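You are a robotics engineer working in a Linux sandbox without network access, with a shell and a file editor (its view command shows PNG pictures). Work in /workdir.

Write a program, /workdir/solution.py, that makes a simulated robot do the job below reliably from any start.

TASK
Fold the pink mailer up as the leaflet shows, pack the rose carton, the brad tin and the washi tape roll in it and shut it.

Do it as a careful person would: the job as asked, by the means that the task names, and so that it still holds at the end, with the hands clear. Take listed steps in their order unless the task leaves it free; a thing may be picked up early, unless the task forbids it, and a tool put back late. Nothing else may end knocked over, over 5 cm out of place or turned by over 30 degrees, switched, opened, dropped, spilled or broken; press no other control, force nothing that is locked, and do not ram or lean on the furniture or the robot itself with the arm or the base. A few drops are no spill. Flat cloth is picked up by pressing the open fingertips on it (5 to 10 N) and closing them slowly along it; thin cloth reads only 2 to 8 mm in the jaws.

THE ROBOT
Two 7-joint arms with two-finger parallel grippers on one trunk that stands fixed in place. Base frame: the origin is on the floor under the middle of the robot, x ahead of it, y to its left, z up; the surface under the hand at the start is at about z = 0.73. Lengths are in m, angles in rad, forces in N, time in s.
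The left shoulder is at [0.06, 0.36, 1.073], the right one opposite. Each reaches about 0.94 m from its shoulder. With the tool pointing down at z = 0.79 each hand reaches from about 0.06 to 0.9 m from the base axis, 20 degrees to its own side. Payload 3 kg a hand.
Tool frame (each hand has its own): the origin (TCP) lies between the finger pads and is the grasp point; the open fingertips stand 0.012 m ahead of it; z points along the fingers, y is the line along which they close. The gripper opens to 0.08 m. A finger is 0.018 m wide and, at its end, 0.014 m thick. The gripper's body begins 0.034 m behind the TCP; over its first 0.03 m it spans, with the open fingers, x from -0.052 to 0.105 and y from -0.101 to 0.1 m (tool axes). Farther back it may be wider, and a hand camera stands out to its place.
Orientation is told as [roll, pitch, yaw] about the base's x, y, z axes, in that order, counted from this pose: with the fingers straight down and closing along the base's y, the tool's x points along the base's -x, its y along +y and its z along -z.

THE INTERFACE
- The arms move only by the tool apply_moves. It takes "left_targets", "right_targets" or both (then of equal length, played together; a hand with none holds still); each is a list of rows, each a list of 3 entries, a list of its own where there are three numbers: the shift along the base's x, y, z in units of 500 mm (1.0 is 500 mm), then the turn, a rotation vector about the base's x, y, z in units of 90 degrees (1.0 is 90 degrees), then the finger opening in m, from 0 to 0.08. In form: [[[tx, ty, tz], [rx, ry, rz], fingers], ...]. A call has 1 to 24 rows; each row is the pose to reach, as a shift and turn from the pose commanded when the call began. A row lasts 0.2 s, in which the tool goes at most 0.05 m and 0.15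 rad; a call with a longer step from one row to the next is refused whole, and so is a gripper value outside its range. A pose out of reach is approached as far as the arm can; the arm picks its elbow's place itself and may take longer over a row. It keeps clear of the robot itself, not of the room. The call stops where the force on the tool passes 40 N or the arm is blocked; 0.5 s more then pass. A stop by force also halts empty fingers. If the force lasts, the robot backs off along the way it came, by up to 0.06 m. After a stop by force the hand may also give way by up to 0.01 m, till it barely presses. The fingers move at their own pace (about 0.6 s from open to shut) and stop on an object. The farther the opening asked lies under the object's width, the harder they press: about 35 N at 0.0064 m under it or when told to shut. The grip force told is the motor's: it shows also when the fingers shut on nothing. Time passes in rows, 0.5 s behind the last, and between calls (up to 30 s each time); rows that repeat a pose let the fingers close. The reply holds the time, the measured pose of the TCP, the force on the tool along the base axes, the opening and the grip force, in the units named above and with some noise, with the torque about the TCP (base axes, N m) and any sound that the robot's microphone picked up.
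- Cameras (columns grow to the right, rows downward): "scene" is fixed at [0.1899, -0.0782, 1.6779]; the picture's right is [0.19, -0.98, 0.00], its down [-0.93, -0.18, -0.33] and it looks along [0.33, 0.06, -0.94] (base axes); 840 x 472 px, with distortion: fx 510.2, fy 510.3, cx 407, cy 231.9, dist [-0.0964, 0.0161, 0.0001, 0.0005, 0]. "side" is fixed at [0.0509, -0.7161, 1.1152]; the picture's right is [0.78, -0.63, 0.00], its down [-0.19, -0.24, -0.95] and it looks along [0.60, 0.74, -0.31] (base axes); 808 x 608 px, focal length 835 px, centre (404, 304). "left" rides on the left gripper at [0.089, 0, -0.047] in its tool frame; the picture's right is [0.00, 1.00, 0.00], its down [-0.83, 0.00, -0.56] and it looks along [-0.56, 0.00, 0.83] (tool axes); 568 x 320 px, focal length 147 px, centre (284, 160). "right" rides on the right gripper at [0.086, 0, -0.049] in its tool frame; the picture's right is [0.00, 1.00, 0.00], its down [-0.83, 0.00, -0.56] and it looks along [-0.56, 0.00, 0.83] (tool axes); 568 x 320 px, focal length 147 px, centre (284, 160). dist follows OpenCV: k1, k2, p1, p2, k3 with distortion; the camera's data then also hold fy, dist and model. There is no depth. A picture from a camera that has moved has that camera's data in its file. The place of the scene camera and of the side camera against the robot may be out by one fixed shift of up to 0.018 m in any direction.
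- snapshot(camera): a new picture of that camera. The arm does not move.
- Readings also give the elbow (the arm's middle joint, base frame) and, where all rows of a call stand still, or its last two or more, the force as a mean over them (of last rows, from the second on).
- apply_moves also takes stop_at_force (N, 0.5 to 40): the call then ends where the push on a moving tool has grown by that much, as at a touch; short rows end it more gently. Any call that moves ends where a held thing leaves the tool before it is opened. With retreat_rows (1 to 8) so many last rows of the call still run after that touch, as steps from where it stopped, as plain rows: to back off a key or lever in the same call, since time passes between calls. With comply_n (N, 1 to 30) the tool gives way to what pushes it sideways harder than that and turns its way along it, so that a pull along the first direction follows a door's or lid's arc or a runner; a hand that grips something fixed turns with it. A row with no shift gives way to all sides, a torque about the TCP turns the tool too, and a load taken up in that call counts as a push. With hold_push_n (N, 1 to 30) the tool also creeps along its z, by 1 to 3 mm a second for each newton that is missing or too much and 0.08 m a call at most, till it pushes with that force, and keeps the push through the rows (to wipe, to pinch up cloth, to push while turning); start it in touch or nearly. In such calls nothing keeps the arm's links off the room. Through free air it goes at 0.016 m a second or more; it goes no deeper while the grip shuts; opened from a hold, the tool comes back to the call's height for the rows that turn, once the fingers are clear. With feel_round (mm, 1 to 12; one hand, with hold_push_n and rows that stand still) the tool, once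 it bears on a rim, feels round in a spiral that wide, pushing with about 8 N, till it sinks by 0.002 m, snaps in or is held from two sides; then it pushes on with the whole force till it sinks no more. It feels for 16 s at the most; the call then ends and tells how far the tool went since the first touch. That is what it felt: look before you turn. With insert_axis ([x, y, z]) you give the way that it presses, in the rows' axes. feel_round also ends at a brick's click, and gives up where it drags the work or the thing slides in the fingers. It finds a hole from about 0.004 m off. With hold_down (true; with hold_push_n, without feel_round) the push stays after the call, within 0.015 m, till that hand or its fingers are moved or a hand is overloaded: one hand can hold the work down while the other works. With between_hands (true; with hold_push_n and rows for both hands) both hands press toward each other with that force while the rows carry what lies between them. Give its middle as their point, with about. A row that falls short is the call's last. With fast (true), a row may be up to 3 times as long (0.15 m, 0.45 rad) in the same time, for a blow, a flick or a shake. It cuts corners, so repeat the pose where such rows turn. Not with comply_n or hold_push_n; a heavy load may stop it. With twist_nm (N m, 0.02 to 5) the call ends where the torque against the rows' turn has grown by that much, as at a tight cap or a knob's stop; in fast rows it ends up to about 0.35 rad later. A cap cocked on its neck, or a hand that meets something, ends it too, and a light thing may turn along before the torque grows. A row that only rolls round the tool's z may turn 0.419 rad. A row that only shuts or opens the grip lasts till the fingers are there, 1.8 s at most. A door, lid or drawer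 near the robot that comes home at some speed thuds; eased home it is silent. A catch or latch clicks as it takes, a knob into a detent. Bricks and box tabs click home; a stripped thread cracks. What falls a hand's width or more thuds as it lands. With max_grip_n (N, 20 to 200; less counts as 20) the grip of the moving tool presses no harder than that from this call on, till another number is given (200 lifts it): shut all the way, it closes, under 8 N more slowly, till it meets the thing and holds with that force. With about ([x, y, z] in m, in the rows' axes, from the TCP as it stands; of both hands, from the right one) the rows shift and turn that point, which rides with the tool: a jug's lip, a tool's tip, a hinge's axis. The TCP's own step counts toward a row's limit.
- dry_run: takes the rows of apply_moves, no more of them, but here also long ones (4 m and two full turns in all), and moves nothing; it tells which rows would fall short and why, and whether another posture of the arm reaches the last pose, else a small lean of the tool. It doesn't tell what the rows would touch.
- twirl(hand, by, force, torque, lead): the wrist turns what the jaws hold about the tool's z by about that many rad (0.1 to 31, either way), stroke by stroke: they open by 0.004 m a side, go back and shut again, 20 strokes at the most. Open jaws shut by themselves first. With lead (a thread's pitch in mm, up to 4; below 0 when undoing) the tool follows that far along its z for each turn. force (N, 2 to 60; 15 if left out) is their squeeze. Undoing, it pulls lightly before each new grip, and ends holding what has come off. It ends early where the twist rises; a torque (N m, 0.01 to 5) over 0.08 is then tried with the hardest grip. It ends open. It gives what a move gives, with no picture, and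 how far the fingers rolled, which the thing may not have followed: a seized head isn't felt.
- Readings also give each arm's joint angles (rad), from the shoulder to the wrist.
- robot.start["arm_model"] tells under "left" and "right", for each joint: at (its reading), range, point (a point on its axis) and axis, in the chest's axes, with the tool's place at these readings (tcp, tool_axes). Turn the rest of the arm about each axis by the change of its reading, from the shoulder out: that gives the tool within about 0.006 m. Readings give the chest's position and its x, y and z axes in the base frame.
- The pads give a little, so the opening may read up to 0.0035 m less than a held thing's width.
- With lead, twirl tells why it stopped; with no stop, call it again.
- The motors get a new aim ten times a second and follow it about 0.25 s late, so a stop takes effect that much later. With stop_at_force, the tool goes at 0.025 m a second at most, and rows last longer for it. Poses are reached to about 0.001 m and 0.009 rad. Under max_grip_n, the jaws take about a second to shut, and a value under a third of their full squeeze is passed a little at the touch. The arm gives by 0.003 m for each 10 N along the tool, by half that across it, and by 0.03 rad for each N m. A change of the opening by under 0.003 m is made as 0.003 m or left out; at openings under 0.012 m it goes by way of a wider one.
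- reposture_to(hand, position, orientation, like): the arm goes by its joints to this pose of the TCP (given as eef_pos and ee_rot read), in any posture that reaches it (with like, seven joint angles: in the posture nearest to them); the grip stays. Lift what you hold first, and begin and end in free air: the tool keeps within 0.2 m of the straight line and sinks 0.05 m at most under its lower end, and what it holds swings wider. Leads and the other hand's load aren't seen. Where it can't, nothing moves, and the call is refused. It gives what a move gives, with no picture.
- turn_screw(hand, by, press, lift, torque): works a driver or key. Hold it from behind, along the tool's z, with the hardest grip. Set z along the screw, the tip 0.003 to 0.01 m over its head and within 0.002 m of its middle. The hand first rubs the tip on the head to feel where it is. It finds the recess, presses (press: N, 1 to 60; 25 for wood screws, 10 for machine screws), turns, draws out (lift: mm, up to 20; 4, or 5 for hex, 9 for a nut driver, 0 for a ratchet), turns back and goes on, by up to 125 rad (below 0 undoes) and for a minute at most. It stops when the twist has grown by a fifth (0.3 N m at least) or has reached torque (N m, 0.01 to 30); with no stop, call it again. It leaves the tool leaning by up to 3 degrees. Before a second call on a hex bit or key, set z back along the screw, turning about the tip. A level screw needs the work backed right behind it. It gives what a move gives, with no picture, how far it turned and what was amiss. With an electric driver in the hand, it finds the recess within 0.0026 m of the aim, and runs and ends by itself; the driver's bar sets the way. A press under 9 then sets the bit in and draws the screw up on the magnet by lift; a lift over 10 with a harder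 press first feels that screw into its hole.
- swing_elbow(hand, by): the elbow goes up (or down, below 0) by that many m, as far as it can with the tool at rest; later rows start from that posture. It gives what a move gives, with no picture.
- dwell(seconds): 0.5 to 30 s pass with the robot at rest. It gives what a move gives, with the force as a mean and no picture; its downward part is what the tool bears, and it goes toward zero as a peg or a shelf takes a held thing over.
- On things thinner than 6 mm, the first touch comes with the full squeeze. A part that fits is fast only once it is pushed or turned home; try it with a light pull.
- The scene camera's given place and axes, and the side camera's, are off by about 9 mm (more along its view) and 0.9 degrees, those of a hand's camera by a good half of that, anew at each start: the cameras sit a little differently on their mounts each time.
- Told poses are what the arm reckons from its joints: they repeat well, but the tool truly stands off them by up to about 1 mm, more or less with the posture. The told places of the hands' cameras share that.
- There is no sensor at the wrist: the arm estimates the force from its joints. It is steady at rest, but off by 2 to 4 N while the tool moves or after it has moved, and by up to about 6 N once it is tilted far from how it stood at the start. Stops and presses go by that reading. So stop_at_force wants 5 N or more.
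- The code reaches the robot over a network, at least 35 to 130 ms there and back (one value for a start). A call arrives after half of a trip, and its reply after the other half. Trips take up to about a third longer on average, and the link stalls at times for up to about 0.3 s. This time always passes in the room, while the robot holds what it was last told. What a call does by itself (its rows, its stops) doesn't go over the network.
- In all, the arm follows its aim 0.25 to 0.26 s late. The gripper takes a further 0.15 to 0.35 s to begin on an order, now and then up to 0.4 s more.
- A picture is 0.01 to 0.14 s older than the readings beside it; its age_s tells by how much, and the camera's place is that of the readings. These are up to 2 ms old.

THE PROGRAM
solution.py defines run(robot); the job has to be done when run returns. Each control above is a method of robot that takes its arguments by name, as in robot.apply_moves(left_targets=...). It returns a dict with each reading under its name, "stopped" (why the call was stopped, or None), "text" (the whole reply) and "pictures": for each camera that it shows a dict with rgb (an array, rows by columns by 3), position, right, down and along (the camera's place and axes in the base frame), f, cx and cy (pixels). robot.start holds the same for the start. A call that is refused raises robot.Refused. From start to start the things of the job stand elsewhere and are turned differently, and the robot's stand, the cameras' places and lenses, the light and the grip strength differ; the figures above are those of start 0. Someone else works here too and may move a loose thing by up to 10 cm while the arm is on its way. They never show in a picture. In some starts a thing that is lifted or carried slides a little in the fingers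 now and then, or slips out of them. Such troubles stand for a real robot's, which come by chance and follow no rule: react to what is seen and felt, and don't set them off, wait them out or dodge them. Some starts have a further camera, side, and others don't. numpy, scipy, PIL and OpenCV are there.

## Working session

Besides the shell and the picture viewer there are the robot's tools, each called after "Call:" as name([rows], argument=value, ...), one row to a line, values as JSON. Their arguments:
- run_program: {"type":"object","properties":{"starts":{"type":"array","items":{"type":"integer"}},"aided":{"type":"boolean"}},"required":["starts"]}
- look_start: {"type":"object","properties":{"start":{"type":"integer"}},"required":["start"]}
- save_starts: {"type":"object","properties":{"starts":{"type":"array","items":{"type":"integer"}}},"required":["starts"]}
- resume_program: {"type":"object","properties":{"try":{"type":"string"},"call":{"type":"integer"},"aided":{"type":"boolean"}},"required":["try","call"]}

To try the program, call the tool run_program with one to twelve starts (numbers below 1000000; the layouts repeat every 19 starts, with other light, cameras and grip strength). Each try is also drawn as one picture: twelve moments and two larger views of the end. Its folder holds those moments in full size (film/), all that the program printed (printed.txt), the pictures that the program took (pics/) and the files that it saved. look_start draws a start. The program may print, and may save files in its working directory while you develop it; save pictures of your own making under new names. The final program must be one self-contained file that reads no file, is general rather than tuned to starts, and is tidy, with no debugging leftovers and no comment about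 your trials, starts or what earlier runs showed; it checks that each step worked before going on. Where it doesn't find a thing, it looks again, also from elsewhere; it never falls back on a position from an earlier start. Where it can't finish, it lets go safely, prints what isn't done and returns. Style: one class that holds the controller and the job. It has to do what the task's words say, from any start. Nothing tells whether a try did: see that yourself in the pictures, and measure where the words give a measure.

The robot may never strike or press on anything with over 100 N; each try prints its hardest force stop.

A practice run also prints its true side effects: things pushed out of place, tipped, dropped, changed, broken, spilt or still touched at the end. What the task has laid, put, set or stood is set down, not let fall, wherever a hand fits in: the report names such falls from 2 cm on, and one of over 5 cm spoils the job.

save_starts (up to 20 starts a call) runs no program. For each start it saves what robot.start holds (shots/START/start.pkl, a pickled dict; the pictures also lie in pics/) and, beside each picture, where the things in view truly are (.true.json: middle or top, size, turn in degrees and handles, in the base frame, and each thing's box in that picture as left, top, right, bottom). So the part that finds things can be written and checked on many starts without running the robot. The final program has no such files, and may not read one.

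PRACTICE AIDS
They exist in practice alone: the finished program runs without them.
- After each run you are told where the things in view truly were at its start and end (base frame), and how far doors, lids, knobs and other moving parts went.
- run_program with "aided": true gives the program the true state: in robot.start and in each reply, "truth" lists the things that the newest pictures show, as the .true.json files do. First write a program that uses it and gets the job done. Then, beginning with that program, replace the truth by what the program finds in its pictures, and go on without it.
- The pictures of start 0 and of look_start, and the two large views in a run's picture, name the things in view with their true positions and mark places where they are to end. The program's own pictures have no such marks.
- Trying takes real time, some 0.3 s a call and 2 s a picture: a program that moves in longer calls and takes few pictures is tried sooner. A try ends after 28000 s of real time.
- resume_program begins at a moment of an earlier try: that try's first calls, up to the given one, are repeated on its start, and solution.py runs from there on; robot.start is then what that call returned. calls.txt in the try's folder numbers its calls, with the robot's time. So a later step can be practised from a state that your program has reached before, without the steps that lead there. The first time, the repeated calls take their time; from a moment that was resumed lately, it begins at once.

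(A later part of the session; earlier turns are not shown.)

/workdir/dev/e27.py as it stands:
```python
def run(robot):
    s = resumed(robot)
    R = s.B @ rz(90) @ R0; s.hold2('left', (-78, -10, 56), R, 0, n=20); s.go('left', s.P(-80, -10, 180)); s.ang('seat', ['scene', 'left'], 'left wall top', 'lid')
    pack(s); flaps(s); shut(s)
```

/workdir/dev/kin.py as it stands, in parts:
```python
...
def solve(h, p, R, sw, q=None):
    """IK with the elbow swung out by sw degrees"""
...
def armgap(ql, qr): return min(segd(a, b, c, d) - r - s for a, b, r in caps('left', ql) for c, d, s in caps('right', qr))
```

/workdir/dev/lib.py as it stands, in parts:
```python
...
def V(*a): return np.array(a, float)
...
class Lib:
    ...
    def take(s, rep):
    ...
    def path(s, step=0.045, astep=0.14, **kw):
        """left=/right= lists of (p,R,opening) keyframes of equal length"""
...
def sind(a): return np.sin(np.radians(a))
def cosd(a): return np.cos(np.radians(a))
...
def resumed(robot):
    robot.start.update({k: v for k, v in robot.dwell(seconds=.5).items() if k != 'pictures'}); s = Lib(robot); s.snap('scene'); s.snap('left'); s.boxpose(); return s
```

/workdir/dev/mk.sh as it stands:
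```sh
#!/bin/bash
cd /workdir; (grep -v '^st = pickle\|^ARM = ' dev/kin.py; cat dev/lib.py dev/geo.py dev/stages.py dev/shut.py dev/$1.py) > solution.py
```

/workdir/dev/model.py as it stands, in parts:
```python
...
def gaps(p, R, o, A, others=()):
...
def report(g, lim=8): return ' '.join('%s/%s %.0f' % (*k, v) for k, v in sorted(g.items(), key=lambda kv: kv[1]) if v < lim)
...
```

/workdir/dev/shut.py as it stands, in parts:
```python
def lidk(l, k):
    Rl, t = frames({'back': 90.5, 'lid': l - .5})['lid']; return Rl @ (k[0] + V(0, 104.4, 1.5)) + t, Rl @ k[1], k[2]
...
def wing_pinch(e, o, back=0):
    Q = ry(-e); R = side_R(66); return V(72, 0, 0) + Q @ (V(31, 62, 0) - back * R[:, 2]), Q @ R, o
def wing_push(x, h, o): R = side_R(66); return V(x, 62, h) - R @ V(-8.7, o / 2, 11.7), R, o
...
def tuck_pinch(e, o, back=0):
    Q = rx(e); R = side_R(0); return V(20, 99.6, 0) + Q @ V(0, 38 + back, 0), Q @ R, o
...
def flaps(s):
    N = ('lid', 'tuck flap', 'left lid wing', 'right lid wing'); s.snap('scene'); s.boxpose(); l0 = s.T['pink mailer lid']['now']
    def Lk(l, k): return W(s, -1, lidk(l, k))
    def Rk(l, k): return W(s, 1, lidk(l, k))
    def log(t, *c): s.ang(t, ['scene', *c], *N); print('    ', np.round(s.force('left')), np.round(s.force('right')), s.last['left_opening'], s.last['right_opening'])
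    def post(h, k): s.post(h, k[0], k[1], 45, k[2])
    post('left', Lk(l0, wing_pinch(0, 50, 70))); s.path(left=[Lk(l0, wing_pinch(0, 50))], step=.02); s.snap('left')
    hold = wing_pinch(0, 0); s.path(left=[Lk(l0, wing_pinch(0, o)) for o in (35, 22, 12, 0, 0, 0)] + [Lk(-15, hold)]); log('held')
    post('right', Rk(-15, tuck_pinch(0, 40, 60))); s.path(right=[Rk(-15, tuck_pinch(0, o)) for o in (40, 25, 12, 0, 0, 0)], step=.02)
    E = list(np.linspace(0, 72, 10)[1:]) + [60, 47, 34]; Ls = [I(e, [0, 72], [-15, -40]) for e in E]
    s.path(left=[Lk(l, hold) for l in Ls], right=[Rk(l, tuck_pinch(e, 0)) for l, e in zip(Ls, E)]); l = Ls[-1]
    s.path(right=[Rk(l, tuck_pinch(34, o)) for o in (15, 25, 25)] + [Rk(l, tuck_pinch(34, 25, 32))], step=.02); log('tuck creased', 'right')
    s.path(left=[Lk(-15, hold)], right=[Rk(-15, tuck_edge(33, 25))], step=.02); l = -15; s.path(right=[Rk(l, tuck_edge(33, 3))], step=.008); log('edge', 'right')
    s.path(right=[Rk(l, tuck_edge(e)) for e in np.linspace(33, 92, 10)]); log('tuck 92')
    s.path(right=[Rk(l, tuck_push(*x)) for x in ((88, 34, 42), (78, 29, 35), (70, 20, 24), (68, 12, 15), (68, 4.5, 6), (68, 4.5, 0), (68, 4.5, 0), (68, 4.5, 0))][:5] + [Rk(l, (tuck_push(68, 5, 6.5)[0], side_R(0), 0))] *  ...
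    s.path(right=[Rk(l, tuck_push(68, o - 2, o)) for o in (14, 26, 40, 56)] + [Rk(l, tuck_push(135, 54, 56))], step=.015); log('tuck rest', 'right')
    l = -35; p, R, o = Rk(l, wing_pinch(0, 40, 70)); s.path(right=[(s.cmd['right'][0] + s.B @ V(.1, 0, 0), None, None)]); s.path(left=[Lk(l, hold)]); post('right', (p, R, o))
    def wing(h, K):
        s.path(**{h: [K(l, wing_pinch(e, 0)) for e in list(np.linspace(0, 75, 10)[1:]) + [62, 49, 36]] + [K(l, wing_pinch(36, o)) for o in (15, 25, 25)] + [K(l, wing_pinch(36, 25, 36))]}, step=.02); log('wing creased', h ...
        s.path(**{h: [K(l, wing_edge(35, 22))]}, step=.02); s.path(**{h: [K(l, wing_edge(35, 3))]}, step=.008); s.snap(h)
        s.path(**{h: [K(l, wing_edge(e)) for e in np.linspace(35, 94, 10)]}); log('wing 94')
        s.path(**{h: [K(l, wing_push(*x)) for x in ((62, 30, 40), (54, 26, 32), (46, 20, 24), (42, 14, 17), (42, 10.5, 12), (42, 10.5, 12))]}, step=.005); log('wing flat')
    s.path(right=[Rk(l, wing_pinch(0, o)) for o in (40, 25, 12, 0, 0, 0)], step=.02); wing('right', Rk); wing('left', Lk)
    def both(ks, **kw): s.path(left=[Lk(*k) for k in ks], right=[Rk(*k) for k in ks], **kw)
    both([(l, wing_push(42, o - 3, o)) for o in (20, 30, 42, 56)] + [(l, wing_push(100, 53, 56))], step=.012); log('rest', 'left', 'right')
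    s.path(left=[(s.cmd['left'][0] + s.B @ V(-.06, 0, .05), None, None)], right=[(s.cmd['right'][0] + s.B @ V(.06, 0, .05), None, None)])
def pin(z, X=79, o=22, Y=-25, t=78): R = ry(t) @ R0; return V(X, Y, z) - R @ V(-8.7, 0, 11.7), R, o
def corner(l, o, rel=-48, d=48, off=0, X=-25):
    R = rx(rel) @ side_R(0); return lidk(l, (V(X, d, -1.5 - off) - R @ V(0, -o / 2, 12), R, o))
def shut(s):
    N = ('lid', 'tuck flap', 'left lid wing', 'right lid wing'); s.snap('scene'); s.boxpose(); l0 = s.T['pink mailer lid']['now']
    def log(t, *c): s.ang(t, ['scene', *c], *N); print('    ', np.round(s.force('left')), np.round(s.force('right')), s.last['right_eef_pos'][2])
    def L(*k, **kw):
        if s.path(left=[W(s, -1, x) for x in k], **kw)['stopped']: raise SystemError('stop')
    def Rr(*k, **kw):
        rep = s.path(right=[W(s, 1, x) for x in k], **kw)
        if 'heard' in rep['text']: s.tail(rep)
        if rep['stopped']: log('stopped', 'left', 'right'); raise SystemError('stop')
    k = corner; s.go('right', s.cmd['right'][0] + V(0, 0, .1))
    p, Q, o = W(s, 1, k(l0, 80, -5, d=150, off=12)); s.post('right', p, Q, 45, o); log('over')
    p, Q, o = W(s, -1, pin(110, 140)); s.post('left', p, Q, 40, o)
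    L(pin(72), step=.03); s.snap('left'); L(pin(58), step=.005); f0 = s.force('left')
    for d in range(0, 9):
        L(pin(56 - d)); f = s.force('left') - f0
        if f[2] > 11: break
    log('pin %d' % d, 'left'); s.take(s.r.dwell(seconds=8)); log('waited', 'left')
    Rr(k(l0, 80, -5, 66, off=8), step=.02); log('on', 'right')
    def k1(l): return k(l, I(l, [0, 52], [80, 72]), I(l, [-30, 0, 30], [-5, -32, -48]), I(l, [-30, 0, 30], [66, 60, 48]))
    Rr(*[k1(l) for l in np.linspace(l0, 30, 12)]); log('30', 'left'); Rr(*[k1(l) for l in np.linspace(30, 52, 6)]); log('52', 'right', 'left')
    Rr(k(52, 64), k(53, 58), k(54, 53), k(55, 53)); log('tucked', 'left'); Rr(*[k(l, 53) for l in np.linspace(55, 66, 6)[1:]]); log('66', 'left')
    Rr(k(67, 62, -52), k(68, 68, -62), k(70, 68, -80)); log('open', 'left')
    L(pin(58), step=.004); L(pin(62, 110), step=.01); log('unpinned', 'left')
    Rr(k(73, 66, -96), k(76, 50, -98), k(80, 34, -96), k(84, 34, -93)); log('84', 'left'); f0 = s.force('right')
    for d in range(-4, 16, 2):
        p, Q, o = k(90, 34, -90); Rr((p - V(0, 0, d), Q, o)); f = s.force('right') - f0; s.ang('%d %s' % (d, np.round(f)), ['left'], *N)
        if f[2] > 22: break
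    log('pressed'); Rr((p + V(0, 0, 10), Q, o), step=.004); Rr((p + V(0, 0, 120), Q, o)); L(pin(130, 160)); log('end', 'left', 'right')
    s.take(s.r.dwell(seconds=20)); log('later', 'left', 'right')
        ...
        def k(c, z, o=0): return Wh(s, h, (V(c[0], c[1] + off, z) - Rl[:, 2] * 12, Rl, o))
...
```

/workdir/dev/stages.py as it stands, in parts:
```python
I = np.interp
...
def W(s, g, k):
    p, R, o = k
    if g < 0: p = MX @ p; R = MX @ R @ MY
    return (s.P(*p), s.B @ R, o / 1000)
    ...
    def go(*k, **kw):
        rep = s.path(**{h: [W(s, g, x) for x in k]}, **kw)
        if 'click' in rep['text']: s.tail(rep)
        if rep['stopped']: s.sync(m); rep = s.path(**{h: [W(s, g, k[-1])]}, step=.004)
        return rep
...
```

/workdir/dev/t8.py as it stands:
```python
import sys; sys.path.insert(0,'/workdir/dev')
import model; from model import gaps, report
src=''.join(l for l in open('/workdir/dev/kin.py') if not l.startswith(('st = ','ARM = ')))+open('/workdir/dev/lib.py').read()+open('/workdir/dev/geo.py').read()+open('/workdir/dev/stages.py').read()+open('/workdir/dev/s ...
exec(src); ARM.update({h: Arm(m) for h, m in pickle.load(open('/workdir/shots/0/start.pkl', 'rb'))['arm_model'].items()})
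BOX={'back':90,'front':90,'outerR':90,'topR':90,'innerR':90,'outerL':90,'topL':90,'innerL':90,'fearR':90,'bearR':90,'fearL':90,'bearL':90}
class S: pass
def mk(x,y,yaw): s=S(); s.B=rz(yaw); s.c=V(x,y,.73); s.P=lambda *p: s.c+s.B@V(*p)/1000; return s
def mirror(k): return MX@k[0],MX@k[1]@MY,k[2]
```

Call:
resume_program(try="033_start13", call=357, aided=true)

```text
start 13: the program ran to its end; ended at 653 s after 183 calls; force stops 0; side effects: none; picture: runs/045_start13/film.png
truly, at the start (base frame, m): pink mailer middle [0.475, -0.059, 0.731], turned -173.0 degrees; rose carton middle [0.489, 0.405, 0.746], turned -5.0 degrees; pink mailer inside top [0.476, -0.063, 0.733], turned -173.0 degrees; brad tin middle [0.471, 0.317, 0.746], turned -11.0 degrees; washi tape roll middle [0.454, 0.229, 0.746], turned -11.0 degrees; small project board middle [0.471, 0.317, 0.733], turned -11.0 degrees; pink mailer right outer wall middle [0.366, -0.072, 0.731], turned to -0.0 degrees (shut 90.0, open 0.0); pink mailer right front ear middle [0.365, 0.005, 0.731], turned to -0.0 degrees (shut 90.0, open 0.0); pink mailer right wall top middle [0.336, -0.076, 0.731], turned to -0.0 degrees (shut 90.0, open 0.0); pink mailer front wall middle [0.466, 0.018, 0.731], turned to 0.0 degrees (shut 90.0, open 0.0); pink mailer right back ear middle [0.383, -0.147, 0.731], turned to 0.0 degrees (shut 90.0, open 0.0); pink mailer right inner wall middle [0.307, -0.079, 0.731], turned to -0.0 degrees (shut 90.0, open 0.0); pink mailer back wall middle [0.484, -0.137, 0.731], turned to -0.0 degrees (shut 90.0, open 0.0); pink mailer left outer wall middle [0.584, -0.046, 0.731], turned to -0.0 degrees (shut 90.0, open 0.0); pink mailer left front ear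 middle [0.568, 0.029, 0.731], turned to -0.0 degrees (shut 90.0, open 0.0); pink mailer right lid wing middle [0.403, -0.224, 0.731], turned to 0.0 degrees (shut 90.0, open 0.0)
truly, at the end (base frame, m): pink mailer middle [0.488, -0.07, 0.732], turned -90.0 degrees; rose carton middle [0.505, -0.032, 0.744], turned 1.0 degrees; brad tin middle [0.508, -0.094, 0.743], turned -15.0 degrees; washi tape roll middle [0.466, -0.073, 0.743], turned -8.0 degrees; pink mailer tuck flap middle [0.437, -0.07, 0.835], turned to 58.3 degrees (shut 90.0, open 0.0); pink mailer lid middle [0.498, -0.07, 0.814], turned to 52.4 degrees (shut 90.0, open 0.0); pink mailer left lid wing middle [0.486, 0.003, 0.799], turned to 87.7 degrees (shut 90.0, open 0.0); pink mailer left wall top middle [0.488, 0.01, 0.784], turned to 94.9 degrees (shut 90.0, open 0.0); pink mailer left outer wall middle [0.488, 0.014, 0.758], turned to 89.5 degrees (shut 90.0, open 0.0); pink mailer left inner wall middle [0.488, 0.007, 0.758], turned to 84.3 degrees (shut 90.0, open 0.0); pink mailer right lid wing middle [0.487, -0.139, 0.799], turned to 99.6 degrees (shut 90.0, open 0.0); pink mailer front wall middle [0.437, -0.07, 0.758], turned to 90.9 degrees (shut 90.0, open 0.0); pink mailer right wall top middle [0.489, -0.15, 0.785], turned to 89.5 degrees (shut 90.0, open 0.0); pink mailer back wall middle [0.539, -0.069, 0.758], turned to 91.3 degrees (shut 90.0, open 0.0); pink mailer right inner wall middle [0.489, -0.146, 0.759], turned to 89.7 degrees (shut 90.0, open 0.0); pink mailer right outer wall middle [0.489, -0.153, 0.758], turned to 89.5 degrees (shut 90.0, open 0.0)
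truly, parts that move: pink mailer right outer wall turns from 90 (shut) to 0 (open) degrees: -0 at the start, -0 to 89.5 on the way, 89.5 at the end; pink mailer right front ear turns from 90 (shut) to 0 (open) degrees: -0 at the start, -0 to 89.4 on the way, 89.4 at the end; pink mailer right wall top turns from 90 (shut) to 0 (open) degrees: -0 at the start, -0 to 89.6 on the way, 89.5 at the end; pink mailer front wall turns from 90 (shut) to 0 (open) degrees: 0 at the start, 0 to 91.5 on the way, 90.9 at the end; pink mailer right back ear turns from 90 (shut) to 0 (open) degrees: 0 at the start, 0 to 89.4 on the way, 89.4 at the end; pink mailer right inner wall turns from 90 (shut) to 0 (open) degrees: -0 at the start, -0 to 89.7 on the way, 89.7 at the end; pink mailer back wall turns from 90 (shut) to 0 (open) degrees: -0 at the start, -0 to 91.5 on the way, 91.3 at the end; pink mailer left outer wall turns from 90 (shut) to 0 (open) degrees: -0 at the start, -0 to 90.5 on the way, 89.5 at the end
 lid wing': 86.7, 'right lid wing': 99.7} [0.494, -0.072, 0.732] -90.0 0
     [ 1. -1. 15.] [ 4. -1.  4.] 0.8527
52 t=611 {'lid': 45.2, 'tuck flap': 94.1, 'left lid wing': 92.5, 'right lid wing': 99.7} [0.489, -0.072, 0.731] -92.0 0
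     [-3.  1. 16.] [3. 0. 4.] 0.8262
tucked t=612 {'lid': 50.1, 'tuck flap': 117.6, 'left lid wing': 93.4, 'right lid wing': 99.7} [0.488, -0.072, 0.731] -92.0 0
     [-2.  0. 16.] [-4. -1.  4.] 0.8233
66 t=614 {'lid': 61.5, 'tuck flap': 117.6, 'left lid wing': 95.7, 'right lid wing': 99.7} [0.489, -0.072, 0.731] -92.0 0
     [-2.  0. 17.] [-3.  1.  6.] 0.8101
open t=616 {'lid': 63.1, 'tuck flap': 93.9, 'left lid wing': 96.8, 'right lid wing': 99.7} [0.489, -0.072, 0.731] -92.0 0
     [-3.  1. 18.] [ 4. -1.  4.] 0.8219
unpinned t=619 {'lid': 64.9, 'tuck flap': 93.9, 'left lid wing': 88.0, 'right lid wing': 99.7} [0.488, -0.072, 0.731] -92.0 0
     [ 2.  1. -0.] [-1. -1.  4.] 0.8209
84 t=621 {'lid': 80.5, 'tuck flap': 74.0, 'left lid wing': 88.5, 'right lid wing': 99.6} [0.494, -0.072, 0.731] -92.0 0
     [ 1.  2. -0.] [-0. -3.  5.] 0.8078
-4 [-2.  3.  1.] t=622 {'lid': 84.6, 'tuck flap': 61.2, 'left lid wing': 88.6, 'right lid wing': 99.6} [0.493, -0.071, 0.731] -92.0 0
-2 [-3.  2.  4.] t=623 {'lid': 85.3, 'tuck flap': 57.0, 'left lid wing': 88.6, 'right lid wing': 99.6} [0.493, -0.071, 0.731] -92.0 0
0 [-2.  1.  7.] t=624 {'lid': 85.8, 'tuck flap': 51.3, 'left lid wing': 88.6, 'right lid wing': 99.6} [0.493, -0.071, 0.731] -92.0 0
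2 [-2.  0. 11.] t=625 {'lid': 86.2, 'tuck flap': 46.3, 'left lid wing': 88.6, 'right lid wing': 99.6} [0.493, -0.071, 0.731] -92.0 0
4 [-3. -1. 14.] t=626 {'lid': 86.5, 'tuck flap': 42.0, 'left lid wing': 88.6, 'right lid wing': 99.6} [0.493, -0.071, 0.731] -92.0 0
6 [-3. -2. 19.] t=627 {'lid': 86.8, 'tuck flap': 35.6, 'left lid wing': 88.7, 'right lid wing': 99.6} [0.493, -0.071, 0.731] -92.0 0
8 [-4. -3. 23.] t=628 {'lid': 87.1, 'tuck flap': 28.3, 'left lid wing': 88.7, 'right lid wing': 99.6} [0.493, -0.071, 0.731] -92.0 0
pressed t=628 {'lid': 87.1, 'tuck flap': 27.5, 'left lid wing': 88.7, 'right lid wing': 99.6} [0.493, -0.071, 0.731] -92.0 0
     [1. 3. 0.] [-4. -6. 28.] 0.8003
end t=632 {'lid': 52.4, 'tuck flap': 58.3, 'left lid wing': 87.7, 'right lid wing': 99.6} [0.488, -0.07, 0.732] -90.0 0
     [ 2.  0. -2.] [-0.  0.  0.] 0.9179
later t=653 {'lid': 52.4, 'tuck flap': 58.3, 'left lid wing': 87.7, 'right lid wing': 99.6} [0.488, -0.07, 0.732] -90.0 0
     [ 2. -1. -0.] [ 0. -0.  0.] 0.918
```

```bash
cd /workdir; cat runs/045_start13/printed.txt | cut -c1-190 | head -75
```

```text
hold left 7.0 [-4.  -4.3 19. ] [ 0.8 -0.4  7.7]
seat t=430 {'left wall top': 93.4, 'lid': -31.2} [0.492, -0.062, 0.731] -90.0 0
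post left [-1.58  0.46  1.27  2.65 -1.08  0.43  0.55] [-1.56  0.41  1.25  2.66 -1.02  0.39  0.52] err 0.0005  t=434
grip 0.0384 17.8
set t=447.5 l p=[ 0.5031 -0.0389  0.7571] err=[0.8 0.1 0. ] aerr=0.3 F=[ 2.5 -1.   0.7] o=0.0384
rose carton [array([-38.,  19.,  13.]), array([-379.,  -21.,   16.]), array([-291.,  -42.,   16.])] 1.0 [0.492, -0.062, 0.731]
post left [-1.42  0.45  1.33  2.68 -1.15  0.45  0.93] [-1.4   0.4   1.31  2.69 -1.12  0.41  0.91] err 0.0005  t=459
grip 0.043 18.5
set t=472.0 l p=[ 0.5137 -0.0852  0.7574] err=[ 0.4 -0.2  0.3] aerr=0.5 F=[ 0.9  0.8 -0.9] o=0.0430
brad tin [array([-38.,  19.,  13.]), array([23., 26., 13.]), array([-291.,  -42.,   16.])] -11.0 [0.492, -0.062, 0.731]
post left [-1.16  0.45  1.34  2.64 -0.88  0.58  0.95] [-1.15  0.41  1.33  2.65 -0.84  0.55  0.93] err 0.0004  t=477
grip 0.0432 18.2
set t=489.8 l p=[ 0.4727 -0.0667  0.7574] err=[-0.3  0.3  0.2] aerr=0.3 F=[ 0.2  2.2 -2.6] o=0.0432
washi tape roll [array([-38.,  19.,  13.]), array([23., 26., 13.]), array([  5., -15.,  13.])] -6.0 [0.492, -0.062, 0.731]
post left [-0.74  0.98  0.99  2.02  0.61  0.8  -1.64] [-0.74  0.99  1.    2.03  0.6   0.79 -1.64] err 0.0004  t=499
held t=506 {'lid': -15.7, 'tuck flap': 1.2, 'left lid wing': -0.7, 'right lid wing': -0.0} [0.492, -0.062, 0.732] -89.0 0
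     [ 2.  0. -1.] [-1.  1. -0.] 0.0029 0.03
post right [-0.52  0.83  1.23  1.72 -0.62  1.39 -0.7 ] [-0.5   0.79  1.2   1.72 -0.58  1.38 -0.72] err 0.0002  t=509
tuck creased t=518 {'lid': -27.4, 'tuck flap': 31.7, 'left lid wing': 0.0, 'right lid wing': -0.0} [0.492, -0.061, 0.732] -90.0 0
     [1. 2. 0.] [-1.  0.  0.] 0.0029 0.0247
edge t=521 {'lid': -16.4, 'tuck flap': 31.8, 'left lid wing': -0.2, 'right lid wing': -0.0} [0.492, -0.062, 0.732] -90.0 1
     [ 1.  2. -2.] [ 0. -0.  1.] 0.0029 0.0499
tuck 92 t=524 {'lid': -15.9, 'tuck flap': 93.4, 'left lid wing': -0.9, 'right lid wing': -0.0} [0.493, -0.062, 0.732] -89.0 0
     [ 1.  2. -2.] [-1. -1.  5.] 0.0029 0.0502
tuck flat t=528 {'lid': -15.7, 'tuck flap': 172.0, 'left lid wing': 0.3, 'right lid wing': -0.0} [0.492, -0.061, 0.732] -90.0 0
     [-0.  2. -4.] [-1. -2.  6.] 0.0029 0.0067
tuck rest t=530 {'lid': -16.5, 'tuck flap': 94.3, 'left lid wing': 0.1, 'right lid wing': -0.0} [0.492, -0.061, 0.732] -90.0 0
     [ 0.  2. -1.] [-1. -0.  0.] 0.0029 0.0562
post right [-0.96  1.    0.97  1.99  0.42  1.02 -1.56] [-0.96  1.    0.97  1.99  0.42  1.02 -1.56] err 0.0002  t=535
wing creased t=547 {'lid': -35.4, 'tuck flap': 94.2, 'left lid wing': -0.4, 'right lid wing': 33.8} [0.493, -0.062, 0.732] -90.0 0
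     [ 2.  2. -0.] [ 0.  1. -1.] 0.0029 0.0247
wing 94 t=553 {'lid': -34.6, 'tuck flap': 94.2, 'left lid wing': -0.2, 'right lid wing': 92.9} [0.491, -0.061, 0.732] -90.0 1
     [ 1.  4. -0.] [-0. -2. -2.] 0.0029 0.0458
wing flat t=557 {'lid': -35.3, 'tuck flap': 94.2, 'left lid wing': -0.3, 'right lid wing': 161.9} [0.492, -0.062, 0.732] -90.0 0
     [ 0.  4. -2.] [ 2. -1.  1.] 0.0029 0.0127
wing creased t=564 {'lid': -34.5, 'tuck flap': 94.2, 'left lid wing': 33.8, 'right lid wing': 165.4} [0.493, -0.062, 0.731] -90.0 0
     [ 1.  2. -1.] [2. 0. 1.] 0.0247 0.011
wing 94 t=570 {'lid': -33.6, 'tuck flap': 94.2, 'left lid wing': 89.8, 'right lid wing': 167.1} [0.494, -0.066, 0.732] -90.0 0
     [ 2.  5. -2.] [ 1. -2. -0.] 0.0458 0.0113
wing flat t=574 {'lid': -33.7, 'tuck flap': 94.1, 'left lid wing': 156.1, 'right lid wing': 168.9} [0.492, -0.073, 0.732] -90.0 1
     [-1.  3. -1.] [ 0. -1. -0.] 0.0125 0.011
rest t=576 {'lid': -31.2, 'tuck flap': 94.1, 'left lid wing': 87.0, 'right lid wing': 99.9} [0.494, -0.072, 0.731] -89.0 0
     [ 1.  1. -2.] [ 2. -1. -2.] 0.0557 0.0564
post right [-0.13  1.04  0.96  1.18 -0.39  1.77 -0.83] [-0.12  1.03  0.93  1.18 -0.37  1.76 -0.84] err 0.0005  t=582
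over t=583 {'lid': -31.2, 'tuck flap': 94.1, 'left lid wing': 87.0, 'right lid wing': 99.9} [0.494, -0.072, 0.731] -89.0 0
     [-1.  2. -2.] [ 1. -0. -0.] 0.9391
post left [-0.79  0.82  1.02  2.43  1.43  0.69  0.25] [-0.77  0.8   1.01  2.43  1.44  0.71  0.26] err 0.0004  t=586
pin 5 t=595 {'lid': -31.2, 'tuck flap': 94.1, 'left lid wing': 86.8, 'right lid wing': 99.8} [0.494, -0.072, 0.731] -89.0 0
     [ 1. -1. 15.] [-0. -1.  1.] 0.9395
waited t=604 {'lid': -31.2, 'tuck flap': 94.1, 'left lid wing': 86.8, 'right lid wing': 99.8} [0.494, -0.072, 0.731] -90.0 0
     [ 1. -0. 15.] [-0. -1.  1.] 0.9395
on t=606 {'lid': -31.2, 'tuck flap': 94.1, 'left lid wing': 86.8, 'right lid wing': 99.8} [0.494, -0.072, 0.731] -90.0 0
     [ 1. -1. 15.] [ 1. -1. -1.] 0.8692
30 t=609 {'lid': 23.9, 'tuck flap': 94.1, 'left lid wing': 86.7, 'right lid wing': 99.7} [0.494, -0.072, 0.732] -90.0 0
     [ 1. -1. 15.] [ 4. -1.  4.] 0.8527
52 t=611 {'lid': 45.2, 'tuck flap': 94.1, 'left lid wing': 92.5, 'right lid wing': 99.7} [0.489, -0.072, 0.731] -92.0 0
     [-3.  1. 16.] [3. 0. 4.] 0.8262
tucked t=612 {'lid': 50.1, 'tuck flap': 117.6, 'left lid wing': 93.4, 'right lid wing': 99.7} [0.488, -0.072, 0.731] -92.0 0
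     [-2.  0. 16.] [-4. -1.  4.] 0.8233
66 t=614 {'lid': 61.5, 'tuck flap': 117.6, 'left lid wing': 95.7, 'right lid wing': 99.7} [0.489, -0.072, 0.731] -92.0 0
     [-2.  0. 17.] [-3.  1.  6.] 0.8101
open t=616 {'lid': 63.1, 'tuck flap': 93.9, 'left lid wing': 96.8, 'right lid wing': 99.7} [0.489, -0.072, 0.731] -92.0 0
     [-3.  1. 18.] [ 4. -1.  4.] 0.8219
unpinned t=619 {'lid': 64.9, 'tuck flap': 93.9, 'left lid wing': 88.0, 'right lid wing': 99.7} [0.488, -0.072, 0.731] -92.0 0
     [ 2.  1. -0.] [-1. -1.  4.] 0.8209
84 t=621 {'lid': 80.5, 'tuck flap': 74.0, 'left lid wing': 88.5, 'right lid wing': 99.6} [0.494, -0.072, 0.731] -92.0 0
     [ 1.  2. -0.] [-0. -3.  5.] 0.8078
-4 [-2.  3.  1.] t=622 {'lid': 84.6, 'tuck flap': 61.2, 'left lid wing': 88.6, 'right lid wing': 99.6} [0.493, -0.071, 0.731] -92.0 0
-2 [-3.  2.  4.] t=623 {'lid': 85.3, 'tuck flap': 57.0, 'left lid wing': 88.6, 'right lid wing': 99.6} [0.493, -0.071, 0.731] -92.0 0
0 [-2.  1.  7.] t=624 {'lid': 85.8, 'tuck flap': 51.3, 'left lid wing': 88.6, 'right lid wing': 99.6} [0.493, -0.071, 0.731] -92.0 0
2 [-2.  0. 11.] t=625 {'lid': 86.2, 'tuck flap': 46.3, 'left lid wing': 88.6, 'right lid wing': 99.6} [0.493, -0.071, 0.731] -92.0 0
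4 [-3. -1. 14.] t=626 {'lid': 86.5, 'tuck flap': 42.0, 'left lid wing': 88.6, 'right lid wing': 99.6} [0.493, -0.071, 0.731] -92.0 0
6 [-3. -2. 19.] t=627 {'lid': 86.8, 'tuck flap': 35.6, 'left lid wing': 88.7, 'right lid wing': 99.6} [0.493, -0.071, 0.731] -92.0 0
8 [-4. -3. 23.] t=628 {'lid': 87.1, 'tuck flap': 28.3, 'left lid wing': 88.7, 'right lid wing': 99.6} [0.493, -0.071, 0.731] -92.0 0
pressed t=628 {'lid': 87.1, 'tuck flap': 27.5, 'left lid wing': 88.7, 'right lid wing': 99.6} [0.493, -0.071, 0.731] -92.0 0
```

```bash
cd /workdir
python3 - <<'E'
s=open('dev/shut.py').read()
s=s.replace("s.path(**{h: [K(l, wing_push(*x)) for x in ((62, 30, 40), (54, 26, 32), (46, 20, 24), (42, 14, 17), (42, 10.5, 12), (42, 10.5, 12))]}, step=.005)",
 "s.path(**{h: [K(l, wing_push(*x)) for x in ((62, 30, 40), (54, 26, 32), (46, 20, 24), (42, 14, 17), (42, 8, 10))] + [K(l, wing_push(42, 6.5, 8)[:2] + (0,))] * 3}, step=.005)")
s=s.replace("def corner(l, o, rel=-48, d=48","def corner(l, o, rel=-52, d=56")
a=s.index("    def k1(l): return k(l, I(l, [0, 52]"); b=s.index("    L(pin(58), step=.004); L(pin(62, 110)")
s=s[:a]+'''    def k1(l): return k(l, I(l, [0, 52], [80, 64]), I(l, [-30, 0, 30], [-5, -32, -52]), I(l, [-30, 0, 30], [66, 60, 56]))
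    Rr(*[k1(l) for l in np.linspace(l0, 30, 12)]); log('30', 'left'); Rr(*[k1(l) for l in np.linspace(30, 52, 6)]); log('52', 'right', 'left')
    Rr(k(52, 56), k(53, 50), k(54, 46), k(55, 46)); log('tucked', 'left'); Rr(*[k(l, 46) for l in np.linspace(55, 72, 8)[1:]]); log('72', 'left')
    Rr(k(73, 54, -56), k(74, 60, -66), k(75, 60, -82)); log('open', 'left')
'''+s[b:]
s=s.replace("Rr(k(73, 66, -96), k(76, 50, -98), k(80, 34, -96), k(84, 34, -93))","Rr(k(76, 58, -96), k(78, 42, -98), k(80, 26, -96), k(84, 26, -93))").replace("k(90, 34, -90)","k(90, 26, -90)")
s=s.replace("; s.take(s.r.dwell(seconds=8)); log('waited', 'left')","")
open('dev/shut.py','w').write(s)
open('dev/e28.py','w').write('def run(robot):\n    s = resumed(robot); flaps(s); shut(s)\n')
E
dev/mk.sh e28; grep -n " 49[0-9]\.[0-9] s" runs/045_start13/calls.txt | cut -d: -f2 | tr '\n' ';'
```

```text
408 492.4 s apply_moves;409 492.4 s snapshot;410 493.3 s apply_moves;411 495.1 s apply_moves;412 495.1 s snapshot;413 499.4 s reposture_to;
```

Call:
resume_program(try="045_start13", call=411, aided=true)

```text
start 13: the program ran to its end; ended at 647 s after 131 calls; force stops 0; side effects: none; picture: runs/046_start13/film.png
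truly, at the start (base frame, m): pink mailer middle [0.475, -0.059, 0.731], turned -173.0 degrees; rose carton middle [0.489, 0.405, 0.746], turned -5.0 degrees; pink mailer inside top [0.476, -0.063, 0.733], turned -173.0 degrees; brad tin middle [0.471, 0.317, 0.746], turned -11.0 degrees; washi tape roll middle [0.454, 0.229, 0.746], turned -11.0 degrees; small project board middle [0.471, 0.317, 0.733], turned -11.0 degrees; pink mailer right outer wall middle [0.366, -0.072, 0.731], turned to -0.0 degrees (shut 90.0, open 0.0); pink mailer right front ear middle [0.365, 0.005, 0.731], turned to -0.0 degrees (shut 90.0, open 0.0); pink mailer right wall top middle [0.336, -0.076, 0.731], turned to -0.0 degrees (shut 90.0, open 0.0); pink mailer front wall middle [0.466, 0.018, 0.731], turned to 0.0 degrees (shut 90.0, open 0.0); pink mailer right back ear middle [0.383, -0.147, 0.731], turned to 0.0 degrees (shut 90.0, open 0.0); pink mailer right inner wall middle [0.307, -0.079, 0.731], turned to -0.0 degrees (shut 90.0, open 0.0); pink mailer back wall middle [0.484, -0.137, 0.731], turned to -0.0 degrees (shut 90.0, open 0.0); pink mailer left outer wall middle [0.584, -0.046, 0.731], turned to -0.0 degrees (shut 90.0, open 0.0); pink mailer left front ear middle [0.568, 0.029, 0.731], turned to -0.0 degrees (shut 90.0, open 0.0); pink mailer right lid wing middle [0.403, -0.224, 0.731], turned to 0.0 degrees (shut 90.0, open 0.0)
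truly, at the end (base frame, m): pink mailer middle [0.486, -0.061, 0.732], turned -90.0 degrees; rose carton middle [0.504, -0.025, 0.744], turned 1.0 degrees; pink mailer inside top [0.49, -0.061, 0.733], turned -90.0 degrees; brad tin middle [0.508, -0.086, 0.743], turned -13.0 degrees; washi tape roll middle [0.466, -0.067, 0.743], turned -7.0 degrees; pink mailer lid middle [0.49, -0.061, 0.804], turned to 65.4 degrees (shut 90.0, open 0.0); pink mailer tuck flap middle [0.441, -0.061, 0.801], turned to 103.5 degrees (shut 90.0, open 0.0); pink mailer left wall top middle [0.486, 0.019, 0.784], turned to 94.9 degrees (shut 90.0, open 0.0); pink mailer left lid wing middle [0.482, 0.009, 0.787], turned to 94.0 degrees (shut 90.0, open 0.0); pink mailer left outer wall middle [0.486, 0.022, 0.758], turned to 89.5 degrees (shut 90.0, open 0.0); pink mailer left inner wall middle [0.486, 0.015, 0.758], turned to 84.3 degrees (shut 90.0, open 0.0); pink mailer right lid wing middle [0.482, -0.129, 0.788], turned to 103.2 degrees (shut 90.0, open 0.0); pink mailer front wall middle [0.434, -0.061, 0.758], turned to 89.3 degrees (shut 90.0, open 0.0); pink mailer right wall top middle [0.486, -0.142, 0.785], turned to 89.5 degrees (shut 90.0, open 0.0); pink mailer back wall middle [0.537, -0.062, 0.758], turned to 91.2 degrees (shut 90.0, open 0.0); pink mailer right inner wall middle [0.486, -0.138, 0.759], turned to 89.7 degrees (shut 90.0, open 0.0)
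truly, parts that move: pink mailer right outer wall turns from 90 (shut) to 0 (open) degrees: -0 at the start, -0 to 89.5 on the way, 89.5 at the end; pink mailer right front ear turns from 90 (shut) to 0 (open) degrees: -0 at the start, -0 to -0 on the way, -0 at the end; pink mailer right wall top turns from 90 (shut) to 0 (open) degrees: -0 at the start, -0 to 89.6 on the way, 89.5 at the end; pink mailer front wall turns from 90 (shut) to 0 (open) degrees: 0 at the start, 0 to 89.5 on the way, 89.3 at the end; pink mailer right back ear turns from 90 (shut) to 0 (open) degrees: 0 at the start, 0 to 89.4 on the way, 89.4 at the end; pink mailer right inner wall turns from 90 (shut) to 0 (open) degrees: -0 at the start, -0 to 89.7 on the way, 89.7 at the end; pink mailer back wall turns from 90 (shut) to 0 (open) degrees: -0 at the start, -0 to 91.5 on the way, 91.2 at the end; pink mailer left outer wall turns from 90 (shut) to 0 (open) degrees: -0 at the start, -0 to 90.5 on the way, 89.5 at the end
50.3, 'tuck flap': 117.0, 'left lid wing': 94.0, 'right lid wing': 103.3} [0.487, -0.062, 0.731] -91.0 0
     [-1. -2. 12.] [ 2. -2.  4.] 0.8295
72 t=607 {'lid': 68.1, 'tuck flap': 116.9, 'left lid wing': 101.8, 'right lid wing': 103.3} [0.487, -0.062, 0.731] -91.0 0
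     [-1. -2. 12.] [-1. -0.  5.] 0.8087
open t=608 {'lid': 72.1, 'tuck flap': 102.2, 'left lid wing': 99.7, 'right lid wing': 103.3} [0.487, -0.062, 0.731] -91.0 0
     [ 0.  1. 13.] [1. 0. 2.] 0.8169
unpinned t=611 {'lid': 71.8, 'tuck flap': 102.3, 'left lid wing': 94.0, 'right lid wing': 103.3} [0.487, -0.062, 0.732] -91.0 0
     [ 1.  1. -2.] [ 1. -1.  1.] 0.8168
84 t=613 {'lid': 81.3, 'tuck flap': 97.2, 'left lid wing': 94.0, 'right lid wing': 103.3} [0.486, -0.061, 0.731] -90.0 0
     [ 2. -0. -1.] [-0.  3.  4.] 0.807
-4 [ 1. -2. -1.] t=614 {'lid': 85.9, 'tuck flap': 95.4, 'left lid wing': 94.0, 'right lid wing': 103.3} [0.486, -0.062, 0.732] -90.0 0
-2 [ 0. -4. -1.] t=615 {'lid': 87.1, 'tuck flap': 95.4, 'left lid wing': 94.0, 'right lid wing': 103.3} [0.486, -0.062, 0.732] -90.0 0
0 [-1. -3.  1.] t=616 {'lid': 88.4, 'tuck flap': 94.5, 'left lid wing': 94.0, 'right lid wing': 103.3} [0.486, -0.062, 0.731] -90.0 0
2 [-0. -2.  1.] t=617 {'lid': 90.3, 'tuck flap': 93.7, 'left lid wing': 94.0, 'right lid wing': 103.3} [0.486, -0.062, 0.731] -90.0 0
4 [-1. -3.  3.] t=618 {'lid': 91.4, 'tuck flap': 93.7, 'left lid wing': 94.0, 'right lid wing': 103.3} [0.486, -0.061, 0.731] -90.0 0
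6 [-2. -4.  7.] t=619 {'lid': 91.5, 'tuck flap': 93.6, 'left lid wing': 94.0, 'right lid wing': 103.3} [0.486, -0.061, 0.731] -90.0 0
8 [-4. -6. 13.] t=620 {'lid': 91.5, 'tuck flap': 93.6, 'left lid wing': 94.0, 'right lid wing': 103.3} [0.486, -0.061, 0.731] -90.0 0
10 [-5. -8. 18.] t=621 {'lid': 91.5, 'tuck flap': 93.6, 'left lid wing': 94.0, 'right lid wing': 103.3} [0.486, -0.061, 0.731] -90.0 0
12 [-6. -8. 23.] t=622 {'lid': 91.5, 'tuck flap': 93.6, 'left lid wing': 94.0, 'right lid wing': 103.3} [0.486, -0.061, 0.731] -90.0 0
pressed t=622 {'lid': 91.5, 'tuck flap': 93.6, 'left lid wing': 94.0, 'right lid wing': 103.3} [0.486, -0.061, 0.731] -90.0 0
     [ 2. -0. -1.] [-7. -5. 27.] 0.7958
end t=626 {'lid': 65.4, 'tuck flap': 103.5, 'left lid wing': 94.0, 'right lid wing': 103.2} [0.486, -0.061, 0.732] -90.0 0
     [ 0.  3. -1.] [-1. -0.  2.] 0.918
later t=647 {'lid': 65.4, 'tuck flap': 103.5, 'left lid wing': 94.0, 'right lid wing': 103.2} [0.486, -0.061, 0.732] -90.0 0
     [-0.  4. -0.] [-1. -1.  2.] 0.9181
```

```bash
cd /workdir
grep -n "wing flat\|^rest\|^pin\|^30\|^52" runs/046_start13/printed.txt | cut -c1-170
python3 - <<'E'
s=open('dev/shut.py').read()
a=s.index("    E = list(np.linspace(0, 72, 10)"); b=s.index("    l = -35; p, R, o = Rk(l, wing_pinch(0, 40, 70))")
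s=s[:a]+'''    E = list(np.linspace(0, 84, 12)[1:]) + [70, 56, 42]; Ls = [I(e, [0, 84], [-15, -40]) for e in E]
    s.path(left=[Lk(l, hold) for l in Ls], right=[Rk(l, tuck_pinch(e, 0)) for l, e in zip(Ls, E)]); l = Ls[-1]
    s.path(right=[Rk(l, tuck_pinch(42, o)) for o in (15, 25, 25)] + [Rk(l, tuck_pinch(42, 25, 40))], step=.02); log('tuck creased', 'right')
'''+s[b:]
a=s.index("    k = corner; s.go('right'"); b=s.index("    p, Q, o = W(s, -1, pin(110, 140))")
s=s[:a]+'''    k = corner; s.go('right', s.cmd['right'][0] + V(0, 0, .1))
    p, Q, o = W(s, 1, k(l0, 80, -14, d=165, off=0)); s.post('right', p, Q, 45, o); log('over')
'''+s[b:]
a=s.index("    Rr(k(l0, 80, -5, 66, off=8)"); b=s.index("    L(pin(58), step=.004); L(pin(62, 110)")
s=s[:a]+'''    Rr(k(l0, 80, -14, 92, off=8), step=.02); log('on', 'right')
    def k1(l): return k(l, I(l, [0, 46], [80, 68]), I(l, [-30, 0, 40], [-14, -42, -72]), I(l, [-30, 40], [92, 68]))
    Rr(*[k1(l) for l in np.linspace(l0, 46, 16)]); log('46', 'right', 'left')
    for e0, e1 in ((38, 75), (75, 108)): Rr(*[wedge(I(e, [38, 108], [46, 54]), e) for e in np.linspace(e0, e1, 8)]); log('e%d' % e1, 'left')
    Rr(*[wedge(l, 108) for l in np.linspace(54, 70, 8)[1:]]); log('70', 'left'); p, Q, o = wedge(70, 108)
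    Rr(k(71, 44, -44, 68), k(72, 50, -56, 68), k(74, 50, -72, 68), k(75, 50, -84, 68)); log('open', 'left')
'''+s[b:]
s=s.replace("Rr(k(76, 58, -96), k(78, 42, -98), k(80, 26, -96), k(84, 26, -93))","Rr(k(76, 48, -96, 68), k(78, 30, -98, 68), k(80, 12, -96, 68), k(84, 12, -93, 68))").replace("k(90, 26, -90)","k(90, 12, -90, 68)").replace("if f[2] > 22: break\n    log('pressed')","if f[2] > 15: break\n    log('pressed')")
s=s.replace("def shut(s):",'''def wedge(l, e, a=29, d=68):
    v = V(99.6 + a * cosd(e) + 1.5 * sind(e) - d, a * sind(e) - 1.5 * cosd(e) + 1.5); return corner(l, np.hypot(*v), -np.degrees(np.arctan2(v[0], v[1])), d)
def shut(s):''')
open('dev/shut.py','w').write(s)
E
cat > /tmp/a.py <<'E'
exec(open('/workdir/dev/t8.py').read())
s=mk(.49,-.06,-90); k=corner
A=dict(BOX,lid=-40,tuck=84); Lh=mirror(lidk(-40,wing_pinch(0,3))); Rh=lidk(-40,tuck_pinch(84,3)); print(report(gaps(*Rh,A,[Lh]),25)); print(report(gaps(*Lh,A),25))
qr,_=solve('right',*W(s,1,Rh)[:2],45); ql,_=solve('left',*W(s,1,Lh)[:2],45); print(qr,ql,armgap(ql,qr))
P=mirror(pin(56))
def k1(l): return k(l, I(l, [0, 46], [80, 68]), I(l, [-30, 0, 40], [-14, -42, -72]), I(l, [-30, 40], [92, 68]))
for l,e,K in [(-31,40,k(-31,80,-14,165)),(-31,40,k(-31,80,-14,130,4)),(-31,40,k(-31,80,-14,92,8))]+[(l,40,k1(l)) for l in (-31,0,20,46)]+[(I(e,[38,108],[46,54]),e,wedge(I(e,[38,108],[46,54]),e)) for e in (38,60,80,108)]+[(70,108,wedge(70,108)),(71,102,k(71, 44, -44, 68)),(72,102, k(72, 50, -56, 68)),(74,100, k(74, 50, -72, 68)),(75,100, k(75, 50, -84, 68))]:
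    A=dict(BOX,lid=l,tuck=e,wingL=95,wingR=102); qr,_=solve('right',*W(s,1,K)[:2],45)
    print(l,e,round(K[2]),'pin',report({a:b for a,b in gaps(*P,A,[K]).items() if a[1] in('lid','tuck','hand','table')},15),'| R',report(gaps(*K,A),10),np.round(qr,1))
E
python3 /tmp/a.py; dev/mk.sh e28
```

```text
20:wing flat t=558 {'lid': -35.0, 'tuck flap': 94.3, 'left lid wing': 1.0, 'right lid wing': 172.0} [0.491, -0.062, 0.733] -90.0 1
26:wing flat t=575 {'lid': -35.2, 'tuck flap': 94.3, 'left lid wing': 172.0, 'right lid wing': 172.0} [0.491, -0.061, 0.733] -90.0 0
28:rest t=578 {'lid': -32.0, 'tuck flap': 94.2, 'left lid wing': 94.2, 'right lid wing': 103.6} [0.491, -0.063, 0.731] -89.0 0
34:pin 3 t=595 {'lid': -32.0, 'tuck flap': 94.2, 'left lid wing': 94.1, 'right lid wing': 103.5} [0.491, -0.063, 0.731] -89.0 0
38:30 t=600 {'lid': 26.6, 'tuck flap': 94.2, 'left lid wing': 94.0, 'right lid wing': 103.4} [0.491, -0.063, 0.731] -89.0 0
40:52 t=602 {'lid': 46.8, 'tuck flap': 94.2, 'left lid wing': 94.0, 'right lid wing': 103.3} [0.487, -0.062, 0.731] -90.0 0
f-/tuck -0 f+/tuck 0 body/tuck 25 f-/lid 25 f+/lid 25
f+/wingL -0 f-/wingL 0 f+/lid 15 f-/lid 15 body/wingL 16 cam/table 24
[-0.6875  0.8387  1.255   2.29   -2.0798  0.9547  0.3579] [-0.5502  1.0512  0.9166  1.9328  0.6883  0.7912 -1.5574] 0.2044435901566506
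-31 40 80 pin  | R  [ 0.   1.1  0.9  0.9 -0.3  2.  -0.8]
-31 40 80 pin  | R  [-0.1  1.1  0.9  1.1 -0.3  1.9 -0.8]
-31 40 80 pin  | R f-/lid 8 f-/tuck 9 [-0.1  1.1  0.9  1.2 -0.3  1.8 -0.8]
-31 40 80 pin  | R f-/lid -0 f-/tuck 1 [-0.1  1.1  0.9  1.2 -0.3  1.8 -0.8]
0 40 80 pin  | R f-/lid -0 [-0.3  1.   1.   1.6 -0.3  1.6 -0.7]
20 40 75 pin  | R f-/lid -0 f+/tuck 6 [-0.4  0.9  1.1  1.8 -0.4  1.4 -0.7]
46 40 68 pin  | R f-/lid -0 f+/tuck 5 [-0.4  0.9  1.1  2.  -0.6  1.2 -0.6]
46.0 38 58 pin  | R f-/lid -0 f+/tuck 0 [-0.4  0.9  1.1  2.  -0.6  1.2 -0.6]
48.51428571428571 60 54 pin  | R f-/lid -0 f+/tuck 0 [-0.5  0.9  1.2  2.1 -0.8  1.  -0.4]
50.8 80 48 pin  | R f-/lid -0 f+/tuck 0 [-0.5  0.9  1.2  2.2 -1.1  0.9 -0.2]
54.0 108 38 pin f+/tuck 10 f-/lid 14 | R f-/lid -0 f+/tuck 1 [-0.5  0.9  1.2  2.3 -1.5  0.9  0.1]
70 108 38 pin f-/lid 2 f+/tuck 5 f+/lid 11 | R f+/front -0 f-/lid -0 f+/tuck 1 [-0.5  0.9  1.2  2.4 -1.9  1.   0.5]
71 102 44 pin f-/lid 2 f+/tuck 5 f+/lid 10 | R f-/lid -0 f+/front 2 f+/tuck 4 [-0.5  0.9  1.2  2.4 -1.9  0.9  0.4]
72 102 50 pin f-/lid 2 f+/tuck 5 f+/lid 8 | R f-/lid -0 [-0.5  0.9  1.2  2.3 -1.6  0.9  0.2]
74 100 50 pin f-/lid 2 f+/tuck 5 f+/lid 5 | R f-/lid -0 [-0.5  0.9  1.2  2.3 -1.2  0.9 -0.1]
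75 100 50 pin f-/lid 2 f+/lid 4 f+/tuck 5 | R f-/lid -0 [-0.5  0.9  1.1  2.2 -1.   0.9 -0.3]
```

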